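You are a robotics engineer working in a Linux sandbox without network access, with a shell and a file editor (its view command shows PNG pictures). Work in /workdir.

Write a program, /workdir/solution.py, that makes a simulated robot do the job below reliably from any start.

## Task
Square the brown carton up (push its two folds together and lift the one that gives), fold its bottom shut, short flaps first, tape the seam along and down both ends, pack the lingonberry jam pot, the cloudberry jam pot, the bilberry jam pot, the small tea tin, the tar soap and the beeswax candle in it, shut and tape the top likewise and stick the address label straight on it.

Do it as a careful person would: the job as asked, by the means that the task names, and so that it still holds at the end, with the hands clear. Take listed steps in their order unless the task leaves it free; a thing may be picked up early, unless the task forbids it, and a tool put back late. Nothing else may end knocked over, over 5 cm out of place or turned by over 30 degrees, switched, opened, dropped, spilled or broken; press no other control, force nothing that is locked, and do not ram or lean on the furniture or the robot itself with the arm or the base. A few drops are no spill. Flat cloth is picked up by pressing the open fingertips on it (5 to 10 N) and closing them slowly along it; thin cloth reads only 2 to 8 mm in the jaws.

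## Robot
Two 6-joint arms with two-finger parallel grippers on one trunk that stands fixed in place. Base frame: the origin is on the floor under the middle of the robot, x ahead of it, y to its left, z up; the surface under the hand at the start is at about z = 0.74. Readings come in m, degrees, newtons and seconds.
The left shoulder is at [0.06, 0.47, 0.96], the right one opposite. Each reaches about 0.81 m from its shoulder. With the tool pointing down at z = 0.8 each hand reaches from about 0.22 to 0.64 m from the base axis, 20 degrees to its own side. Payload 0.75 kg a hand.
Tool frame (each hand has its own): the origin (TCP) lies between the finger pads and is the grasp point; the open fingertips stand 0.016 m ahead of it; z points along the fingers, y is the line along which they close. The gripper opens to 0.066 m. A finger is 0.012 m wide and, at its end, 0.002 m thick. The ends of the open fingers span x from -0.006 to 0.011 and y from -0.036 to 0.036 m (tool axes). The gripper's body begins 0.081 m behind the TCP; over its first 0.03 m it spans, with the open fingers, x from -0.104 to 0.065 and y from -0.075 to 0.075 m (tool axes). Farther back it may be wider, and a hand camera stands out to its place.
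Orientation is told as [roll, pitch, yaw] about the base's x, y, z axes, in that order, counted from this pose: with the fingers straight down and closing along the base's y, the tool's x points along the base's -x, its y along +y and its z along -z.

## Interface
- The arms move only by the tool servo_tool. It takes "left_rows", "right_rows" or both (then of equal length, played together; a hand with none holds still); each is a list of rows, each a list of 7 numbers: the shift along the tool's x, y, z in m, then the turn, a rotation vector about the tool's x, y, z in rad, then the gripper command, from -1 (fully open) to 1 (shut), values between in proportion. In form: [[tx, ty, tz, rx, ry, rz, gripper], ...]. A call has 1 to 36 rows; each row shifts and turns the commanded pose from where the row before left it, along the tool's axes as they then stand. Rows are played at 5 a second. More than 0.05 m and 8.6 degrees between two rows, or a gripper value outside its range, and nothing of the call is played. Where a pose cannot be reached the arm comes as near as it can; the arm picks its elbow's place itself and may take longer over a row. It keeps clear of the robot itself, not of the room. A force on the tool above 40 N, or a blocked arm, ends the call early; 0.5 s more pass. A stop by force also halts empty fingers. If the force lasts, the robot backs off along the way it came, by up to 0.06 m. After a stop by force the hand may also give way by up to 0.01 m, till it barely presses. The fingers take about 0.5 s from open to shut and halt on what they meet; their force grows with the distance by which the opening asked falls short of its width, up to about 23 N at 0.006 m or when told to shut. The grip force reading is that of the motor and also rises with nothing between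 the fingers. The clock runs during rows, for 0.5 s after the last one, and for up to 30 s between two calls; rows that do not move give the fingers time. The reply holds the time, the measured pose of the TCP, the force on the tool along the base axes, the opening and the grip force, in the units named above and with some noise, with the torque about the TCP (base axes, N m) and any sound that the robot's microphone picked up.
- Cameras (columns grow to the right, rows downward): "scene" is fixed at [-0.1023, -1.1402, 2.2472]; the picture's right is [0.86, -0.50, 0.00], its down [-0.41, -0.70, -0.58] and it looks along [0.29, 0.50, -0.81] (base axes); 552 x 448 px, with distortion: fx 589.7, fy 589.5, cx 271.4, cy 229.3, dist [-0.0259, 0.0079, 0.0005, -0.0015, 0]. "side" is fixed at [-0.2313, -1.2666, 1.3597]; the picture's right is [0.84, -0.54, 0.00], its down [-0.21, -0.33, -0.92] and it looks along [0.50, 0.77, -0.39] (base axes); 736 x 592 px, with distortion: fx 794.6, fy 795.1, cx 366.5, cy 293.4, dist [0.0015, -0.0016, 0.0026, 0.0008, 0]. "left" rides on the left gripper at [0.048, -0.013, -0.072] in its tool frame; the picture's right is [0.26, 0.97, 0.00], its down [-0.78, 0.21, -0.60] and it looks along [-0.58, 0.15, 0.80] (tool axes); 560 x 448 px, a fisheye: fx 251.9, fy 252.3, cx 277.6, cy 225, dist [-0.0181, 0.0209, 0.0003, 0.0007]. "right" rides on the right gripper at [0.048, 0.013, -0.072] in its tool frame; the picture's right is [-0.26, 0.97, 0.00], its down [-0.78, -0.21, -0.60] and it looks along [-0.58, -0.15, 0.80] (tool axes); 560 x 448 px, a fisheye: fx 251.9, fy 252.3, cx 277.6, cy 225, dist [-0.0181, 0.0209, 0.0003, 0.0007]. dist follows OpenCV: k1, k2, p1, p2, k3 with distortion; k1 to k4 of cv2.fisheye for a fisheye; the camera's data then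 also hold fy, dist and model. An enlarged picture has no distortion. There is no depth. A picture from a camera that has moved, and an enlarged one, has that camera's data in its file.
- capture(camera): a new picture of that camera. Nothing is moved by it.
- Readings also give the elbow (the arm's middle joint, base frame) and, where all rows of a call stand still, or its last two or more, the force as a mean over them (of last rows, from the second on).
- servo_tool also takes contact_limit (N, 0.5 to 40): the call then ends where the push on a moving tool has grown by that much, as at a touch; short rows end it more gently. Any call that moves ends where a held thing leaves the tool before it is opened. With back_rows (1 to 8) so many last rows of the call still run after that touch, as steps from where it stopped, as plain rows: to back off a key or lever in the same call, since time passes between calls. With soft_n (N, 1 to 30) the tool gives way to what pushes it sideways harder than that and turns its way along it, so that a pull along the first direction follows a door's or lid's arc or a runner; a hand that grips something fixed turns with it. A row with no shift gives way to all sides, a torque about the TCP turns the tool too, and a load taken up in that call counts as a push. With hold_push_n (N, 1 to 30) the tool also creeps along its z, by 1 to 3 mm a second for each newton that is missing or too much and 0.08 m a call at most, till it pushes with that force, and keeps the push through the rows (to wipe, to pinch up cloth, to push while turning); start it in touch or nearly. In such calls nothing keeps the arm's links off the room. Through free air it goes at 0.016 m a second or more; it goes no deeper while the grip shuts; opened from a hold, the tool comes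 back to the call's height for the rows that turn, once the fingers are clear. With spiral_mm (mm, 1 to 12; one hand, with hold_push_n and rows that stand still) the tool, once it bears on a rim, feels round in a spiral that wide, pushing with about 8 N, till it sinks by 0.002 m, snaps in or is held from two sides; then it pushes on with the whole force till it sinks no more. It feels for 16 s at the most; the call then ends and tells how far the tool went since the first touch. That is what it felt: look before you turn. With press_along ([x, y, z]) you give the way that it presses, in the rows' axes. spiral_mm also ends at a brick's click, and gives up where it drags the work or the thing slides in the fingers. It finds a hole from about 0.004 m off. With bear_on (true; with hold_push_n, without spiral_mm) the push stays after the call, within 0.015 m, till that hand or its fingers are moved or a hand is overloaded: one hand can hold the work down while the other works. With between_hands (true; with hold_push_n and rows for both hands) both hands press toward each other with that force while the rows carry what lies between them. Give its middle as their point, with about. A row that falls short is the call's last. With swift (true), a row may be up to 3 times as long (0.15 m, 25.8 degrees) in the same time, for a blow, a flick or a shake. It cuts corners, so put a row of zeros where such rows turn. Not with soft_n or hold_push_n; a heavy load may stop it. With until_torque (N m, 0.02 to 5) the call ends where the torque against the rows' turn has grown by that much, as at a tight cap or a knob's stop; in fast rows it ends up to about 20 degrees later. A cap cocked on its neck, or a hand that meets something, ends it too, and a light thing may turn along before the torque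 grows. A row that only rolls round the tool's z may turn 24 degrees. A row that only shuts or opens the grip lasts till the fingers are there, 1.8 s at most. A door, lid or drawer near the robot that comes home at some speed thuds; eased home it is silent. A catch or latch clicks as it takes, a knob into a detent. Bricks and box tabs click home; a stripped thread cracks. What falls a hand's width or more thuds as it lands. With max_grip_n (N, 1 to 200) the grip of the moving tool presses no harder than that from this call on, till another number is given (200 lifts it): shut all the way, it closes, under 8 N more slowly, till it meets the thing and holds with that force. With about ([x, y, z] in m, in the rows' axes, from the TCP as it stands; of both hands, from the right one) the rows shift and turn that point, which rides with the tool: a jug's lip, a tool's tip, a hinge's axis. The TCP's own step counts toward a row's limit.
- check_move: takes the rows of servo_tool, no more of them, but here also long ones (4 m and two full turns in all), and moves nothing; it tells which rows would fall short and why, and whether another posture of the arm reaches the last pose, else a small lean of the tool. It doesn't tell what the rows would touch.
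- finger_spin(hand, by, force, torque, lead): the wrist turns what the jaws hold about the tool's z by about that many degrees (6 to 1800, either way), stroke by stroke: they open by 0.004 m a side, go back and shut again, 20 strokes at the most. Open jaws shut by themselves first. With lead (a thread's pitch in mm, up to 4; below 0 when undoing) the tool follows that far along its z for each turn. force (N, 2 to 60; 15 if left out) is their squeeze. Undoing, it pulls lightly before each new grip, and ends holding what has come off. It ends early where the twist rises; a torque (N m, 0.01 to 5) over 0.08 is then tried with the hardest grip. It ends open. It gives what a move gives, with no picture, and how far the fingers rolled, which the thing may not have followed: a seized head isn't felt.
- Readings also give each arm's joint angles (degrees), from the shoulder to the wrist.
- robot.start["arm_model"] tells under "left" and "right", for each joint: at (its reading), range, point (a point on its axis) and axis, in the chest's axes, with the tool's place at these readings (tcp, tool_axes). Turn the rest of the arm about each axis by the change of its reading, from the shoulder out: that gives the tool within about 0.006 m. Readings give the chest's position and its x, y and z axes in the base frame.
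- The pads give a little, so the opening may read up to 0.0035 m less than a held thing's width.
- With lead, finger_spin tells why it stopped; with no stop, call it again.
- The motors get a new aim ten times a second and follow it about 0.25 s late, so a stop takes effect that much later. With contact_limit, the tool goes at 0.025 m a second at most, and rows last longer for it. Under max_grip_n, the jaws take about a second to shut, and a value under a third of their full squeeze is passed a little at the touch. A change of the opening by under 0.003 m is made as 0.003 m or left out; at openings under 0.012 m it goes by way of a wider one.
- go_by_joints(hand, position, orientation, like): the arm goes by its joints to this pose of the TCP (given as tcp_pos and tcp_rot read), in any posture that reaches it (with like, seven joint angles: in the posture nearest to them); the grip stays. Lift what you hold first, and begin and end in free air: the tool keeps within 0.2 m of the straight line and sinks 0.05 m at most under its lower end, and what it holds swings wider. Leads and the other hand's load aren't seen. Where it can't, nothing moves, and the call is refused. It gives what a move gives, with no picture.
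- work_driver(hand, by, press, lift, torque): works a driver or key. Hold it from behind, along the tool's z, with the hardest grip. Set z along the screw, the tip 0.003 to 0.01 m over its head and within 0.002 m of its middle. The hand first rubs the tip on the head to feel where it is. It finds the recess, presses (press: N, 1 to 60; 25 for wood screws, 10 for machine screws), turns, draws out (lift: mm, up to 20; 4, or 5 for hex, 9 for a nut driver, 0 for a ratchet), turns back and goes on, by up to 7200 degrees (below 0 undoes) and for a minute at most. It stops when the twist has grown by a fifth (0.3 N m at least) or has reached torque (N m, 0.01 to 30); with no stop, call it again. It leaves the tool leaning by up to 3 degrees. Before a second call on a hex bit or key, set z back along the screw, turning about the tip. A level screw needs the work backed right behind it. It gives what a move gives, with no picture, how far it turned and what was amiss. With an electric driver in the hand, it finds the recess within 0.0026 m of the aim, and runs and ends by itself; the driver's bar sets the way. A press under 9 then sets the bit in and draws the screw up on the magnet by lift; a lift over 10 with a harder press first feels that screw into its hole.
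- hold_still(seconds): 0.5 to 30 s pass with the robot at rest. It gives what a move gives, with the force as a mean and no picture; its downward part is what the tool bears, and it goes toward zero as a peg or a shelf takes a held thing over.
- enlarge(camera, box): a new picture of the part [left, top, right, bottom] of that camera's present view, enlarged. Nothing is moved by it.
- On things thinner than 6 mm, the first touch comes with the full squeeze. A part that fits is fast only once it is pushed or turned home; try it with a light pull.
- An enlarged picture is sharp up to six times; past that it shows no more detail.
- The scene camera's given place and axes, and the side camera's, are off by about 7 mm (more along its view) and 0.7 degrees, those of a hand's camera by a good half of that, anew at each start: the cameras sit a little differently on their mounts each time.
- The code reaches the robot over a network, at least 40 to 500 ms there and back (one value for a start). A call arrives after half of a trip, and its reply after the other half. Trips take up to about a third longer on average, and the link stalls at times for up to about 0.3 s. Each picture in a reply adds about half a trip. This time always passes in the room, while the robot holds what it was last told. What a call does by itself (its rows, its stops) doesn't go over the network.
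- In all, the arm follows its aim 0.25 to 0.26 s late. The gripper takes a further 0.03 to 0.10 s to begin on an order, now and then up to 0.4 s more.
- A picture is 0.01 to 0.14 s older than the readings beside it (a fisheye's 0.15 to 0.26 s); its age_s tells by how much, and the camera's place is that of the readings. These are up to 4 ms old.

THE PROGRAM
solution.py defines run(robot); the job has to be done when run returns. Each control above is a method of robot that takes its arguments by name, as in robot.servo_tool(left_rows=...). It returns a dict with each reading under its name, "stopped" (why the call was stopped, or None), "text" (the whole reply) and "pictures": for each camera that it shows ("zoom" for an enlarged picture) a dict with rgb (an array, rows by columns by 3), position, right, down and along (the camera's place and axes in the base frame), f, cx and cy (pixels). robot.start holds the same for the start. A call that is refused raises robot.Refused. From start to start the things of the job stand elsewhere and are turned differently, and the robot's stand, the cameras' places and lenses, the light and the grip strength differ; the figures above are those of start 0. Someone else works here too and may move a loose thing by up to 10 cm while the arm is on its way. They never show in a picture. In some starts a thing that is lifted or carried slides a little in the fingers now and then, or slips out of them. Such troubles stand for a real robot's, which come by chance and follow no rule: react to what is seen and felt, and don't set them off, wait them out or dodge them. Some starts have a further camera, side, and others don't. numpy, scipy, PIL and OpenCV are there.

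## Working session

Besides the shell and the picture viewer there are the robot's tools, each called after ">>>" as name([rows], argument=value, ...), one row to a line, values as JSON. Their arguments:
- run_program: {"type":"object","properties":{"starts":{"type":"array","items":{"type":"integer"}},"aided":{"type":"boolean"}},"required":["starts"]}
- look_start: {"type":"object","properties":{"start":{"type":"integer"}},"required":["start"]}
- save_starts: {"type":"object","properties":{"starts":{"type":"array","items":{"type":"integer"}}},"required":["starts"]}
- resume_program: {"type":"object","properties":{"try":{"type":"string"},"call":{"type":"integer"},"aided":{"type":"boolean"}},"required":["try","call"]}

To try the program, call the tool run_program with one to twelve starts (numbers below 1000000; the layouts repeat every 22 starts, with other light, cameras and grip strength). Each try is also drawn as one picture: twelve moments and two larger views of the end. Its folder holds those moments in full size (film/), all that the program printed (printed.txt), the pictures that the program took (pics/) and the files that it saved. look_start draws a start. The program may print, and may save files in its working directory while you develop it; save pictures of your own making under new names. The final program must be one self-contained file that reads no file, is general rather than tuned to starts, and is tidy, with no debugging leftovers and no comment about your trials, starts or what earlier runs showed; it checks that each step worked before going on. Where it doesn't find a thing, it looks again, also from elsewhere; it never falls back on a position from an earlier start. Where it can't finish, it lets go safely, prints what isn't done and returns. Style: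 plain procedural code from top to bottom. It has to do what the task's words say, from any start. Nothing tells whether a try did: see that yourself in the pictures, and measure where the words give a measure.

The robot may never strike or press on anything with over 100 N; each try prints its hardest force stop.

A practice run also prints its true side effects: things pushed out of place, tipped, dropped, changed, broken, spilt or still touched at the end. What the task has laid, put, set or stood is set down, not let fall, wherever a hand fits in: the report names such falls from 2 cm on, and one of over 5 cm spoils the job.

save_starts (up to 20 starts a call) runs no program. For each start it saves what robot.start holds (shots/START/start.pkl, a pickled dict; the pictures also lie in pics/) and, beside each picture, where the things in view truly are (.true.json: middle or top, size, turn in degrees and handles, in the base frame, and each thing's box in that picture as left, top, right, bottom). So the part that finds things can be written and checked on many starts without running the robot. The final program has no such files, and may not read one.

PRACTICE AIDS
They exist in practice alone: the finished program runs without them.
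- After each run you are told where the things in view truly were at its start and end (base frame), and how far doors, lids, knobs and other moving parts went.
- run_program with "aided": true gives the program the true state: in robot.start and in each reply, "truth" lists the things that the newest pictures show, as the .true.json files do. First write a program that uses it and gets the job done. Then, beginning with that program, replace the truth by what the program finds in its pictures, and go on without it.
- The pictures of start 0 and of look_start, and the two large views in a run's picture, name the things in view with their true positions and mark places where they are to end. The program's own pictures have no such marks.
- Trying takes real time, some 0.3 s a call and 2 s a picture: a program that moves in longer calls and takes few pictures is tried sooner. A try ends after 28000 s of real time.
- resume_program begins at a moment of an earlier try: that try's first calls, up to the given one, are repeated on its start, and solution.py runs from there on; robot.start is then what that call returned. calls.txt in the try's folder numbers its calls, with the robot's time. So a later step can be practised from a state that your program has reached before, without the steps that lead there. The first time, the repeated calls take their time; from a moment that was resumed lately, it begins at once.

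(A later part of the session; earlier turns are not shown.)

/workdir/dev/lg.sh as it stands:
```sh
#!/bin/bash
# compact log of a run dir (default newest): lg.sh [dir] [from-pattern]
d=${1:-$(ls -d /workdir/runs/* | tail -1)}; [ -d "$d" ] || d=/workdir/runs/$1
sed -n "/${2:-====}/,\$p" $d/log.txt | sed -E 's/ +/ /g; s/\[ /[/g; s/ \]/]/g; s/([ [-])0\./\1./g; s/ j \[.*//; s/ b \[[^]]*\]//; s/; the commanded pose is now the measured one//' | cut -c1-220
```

```bash
cd /workdir && bash dev/lg.sh 077_start1 'box far' | cut -c1-150; grep -n '!!' runs/076_start1/log.txt | cut -c1-200;  grep -n -B6 -A3 '!!' runs/076_start1/log.txt | cut -c1-150 | head -30; python3 dev/ov.py $(ls runs/077_start1/p*trace*side.png | tail -4 | head -3)
```

```text
 box far [.373 -.11 .74] -4.0
 detour right (0.06, .06)
[204] t296 travel:246 r p [.361 -.267 1.161] e [-2 0 -6] [0 1 0] F [-6 -1 -5] gap 66
[206] t301 travel:258 r p [.294 -.092 1.084] e [0 -1 -3] [-1 0 0] F [0 2 5] gap 66
[206] t301 T trace:1222 r p [.294 -.092 1.084] e [0 -1 -3] [-1 0 0] F [0 2 5] gap 66
[207] t302 trace:1223 r p [.294 -.093 1.04] e [1 -2 -2] [-1 0 -1] F [0 2 3] gap 66
[208] t304 trace:1225 r p [.32 -.092 1.017] e [-5 1 0] [-1 0 0] F [-3 -2 6] gap 65
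 @209 bb=-1 K=93 fb=-0 lb=53 rb=9 rt=-0 R=87 [.397, -.034, .864] 176.0 90
[210] t307 trace:1225 r p [.369 -.101 .99] e [2 0 -2] [-1 -1 0] F [3 9 3] gap 65
 @211 bb=-1 K=92 fb=-0 lb=53 L=88 rb=54 R=88 [.393, -.032, .867] 176.0 90
[212] t309 trace:1225 r p [.406 -.095 .958] e [-4 -1 -16] [-2 1 0] F [-1 1 -2] gap 65
 @213 bb=-1 K=87 fb=-0 ft=2 lb=53 L=93 rb=75 R=93 [.402, -.028, .864] 176.0 90
[214] t311 trace:1225 r p [.41 -.096 .943] e [2 -2 -4] [-1 0 0] F [3 6 4] gap 65
 @215 bb=-1 K=88 fb=-0 ft=1 lb=53 L=92 rb=84 R=92 [.4, -.029, .864] 177.0 90
[216] t312 trace:1225 r p [.406 -.098 .924] e [0 -2 -2] [0 0 0] F [0 0 3] gap 65
 @217 bb=-1 K=89 fb=-0 lb=53 L=91 rb=96 R=91 [.393, -.03, .864] 178.0 90
[218] t314 trace:1225 r p [.398 -.099 .911] e [0 -3 -5] [-1 0 0] F [-1 -2 3] gap 65
 @219 bb=-1 K=90 fb=-0 lb=53 L=90 rb=103 R=90 [.385, -.033, .864] 179.0 90
[220] t316 trace:1225 r p [.393 -.1 .898] e [-2 -3 -4] [-1 0 0] F [-2 -2 5] gap 65
 @221 bb=-1 K=91 fb=-0 lb=53 L=89 rb=111 R=89 [.381, -.034, .864] -180.0 90
==== end 221 t316 21:09:49
46:[52] !! ['stopped in row 1 (right hand): the force on the tool passed its limit at 40 N (the readings are from after the stop); the commanded pose is now the me']
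40-[46] t66 T pick_up:398 r p [ 0.387 -0.115  0.948] e [ -2   0 -15] [-1  2  0] b [0 0 0] F [ 9 10  1] gap 66 j [49 19 87 -5 62 21]
41-[47] t68 pick_up:399 r p [ 0.395 -0.11   0.881] e [-3  0 -3] [0 1 0] b [0 0 0] F [1 1 6] gap 66 j [49 24 92 -6 50 22]
42-   small tea tin [0.408, -0.104, 0.774] 112.0 tilt 0 True
43-[49] t69 pick_up:406 r p [ 0.401 -0.106  0.831] e [-2  0 -3] [0 1 0] b [0 0 0] F [1 2 4] gap 66 j [49 30 94 -6 43 22]
44-[50] t71 pick_up:408 r p [ 0.415 -0.099  0.822] e [ 7  5 27] [ 1 -3  1] b [2 0 2] F [-12 -14  32] gap 66 j [48 32 93 -9 38 23]
45-[51] t73 pick_up:409 r p [ 0.422 -0.097  0.822] e [14  7 28] [ 3 -3  0] b [2 0 2] F [-1 -2 28] gap 0 j [48 32 93 -9 37 24]
46:[52] !! ['stopped in row 1 (right hand): the force on the tool passed its limit at 40 N (the readings are from after the stop); the commanded pose 
47-[52] t74 pick_up:412 r p [ 0.413 -0.086  0.823] e [0 0 0] [0 0 0] b [0 0 0] F [ 0 -2  0] gap 56 j [49 32 92 -8 36 23]
48-[53] t76 lift_off:588 r p [ 0.409 -0.087  0.911] e [ -4  -1 -12] [-1  1  0] b [0 0 0] F [ 0  0 -6] gap 66 j [50 24 87 -6 51 20]
49-[54] t77 T pick_up:398 r p [ 0.389 -0.114  0.948] e [  0   1 -15] [-1  1  0] b [0 0 0] F [ 7  9 -2] gap 66 j [49 19 87 -6 61 21]
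```

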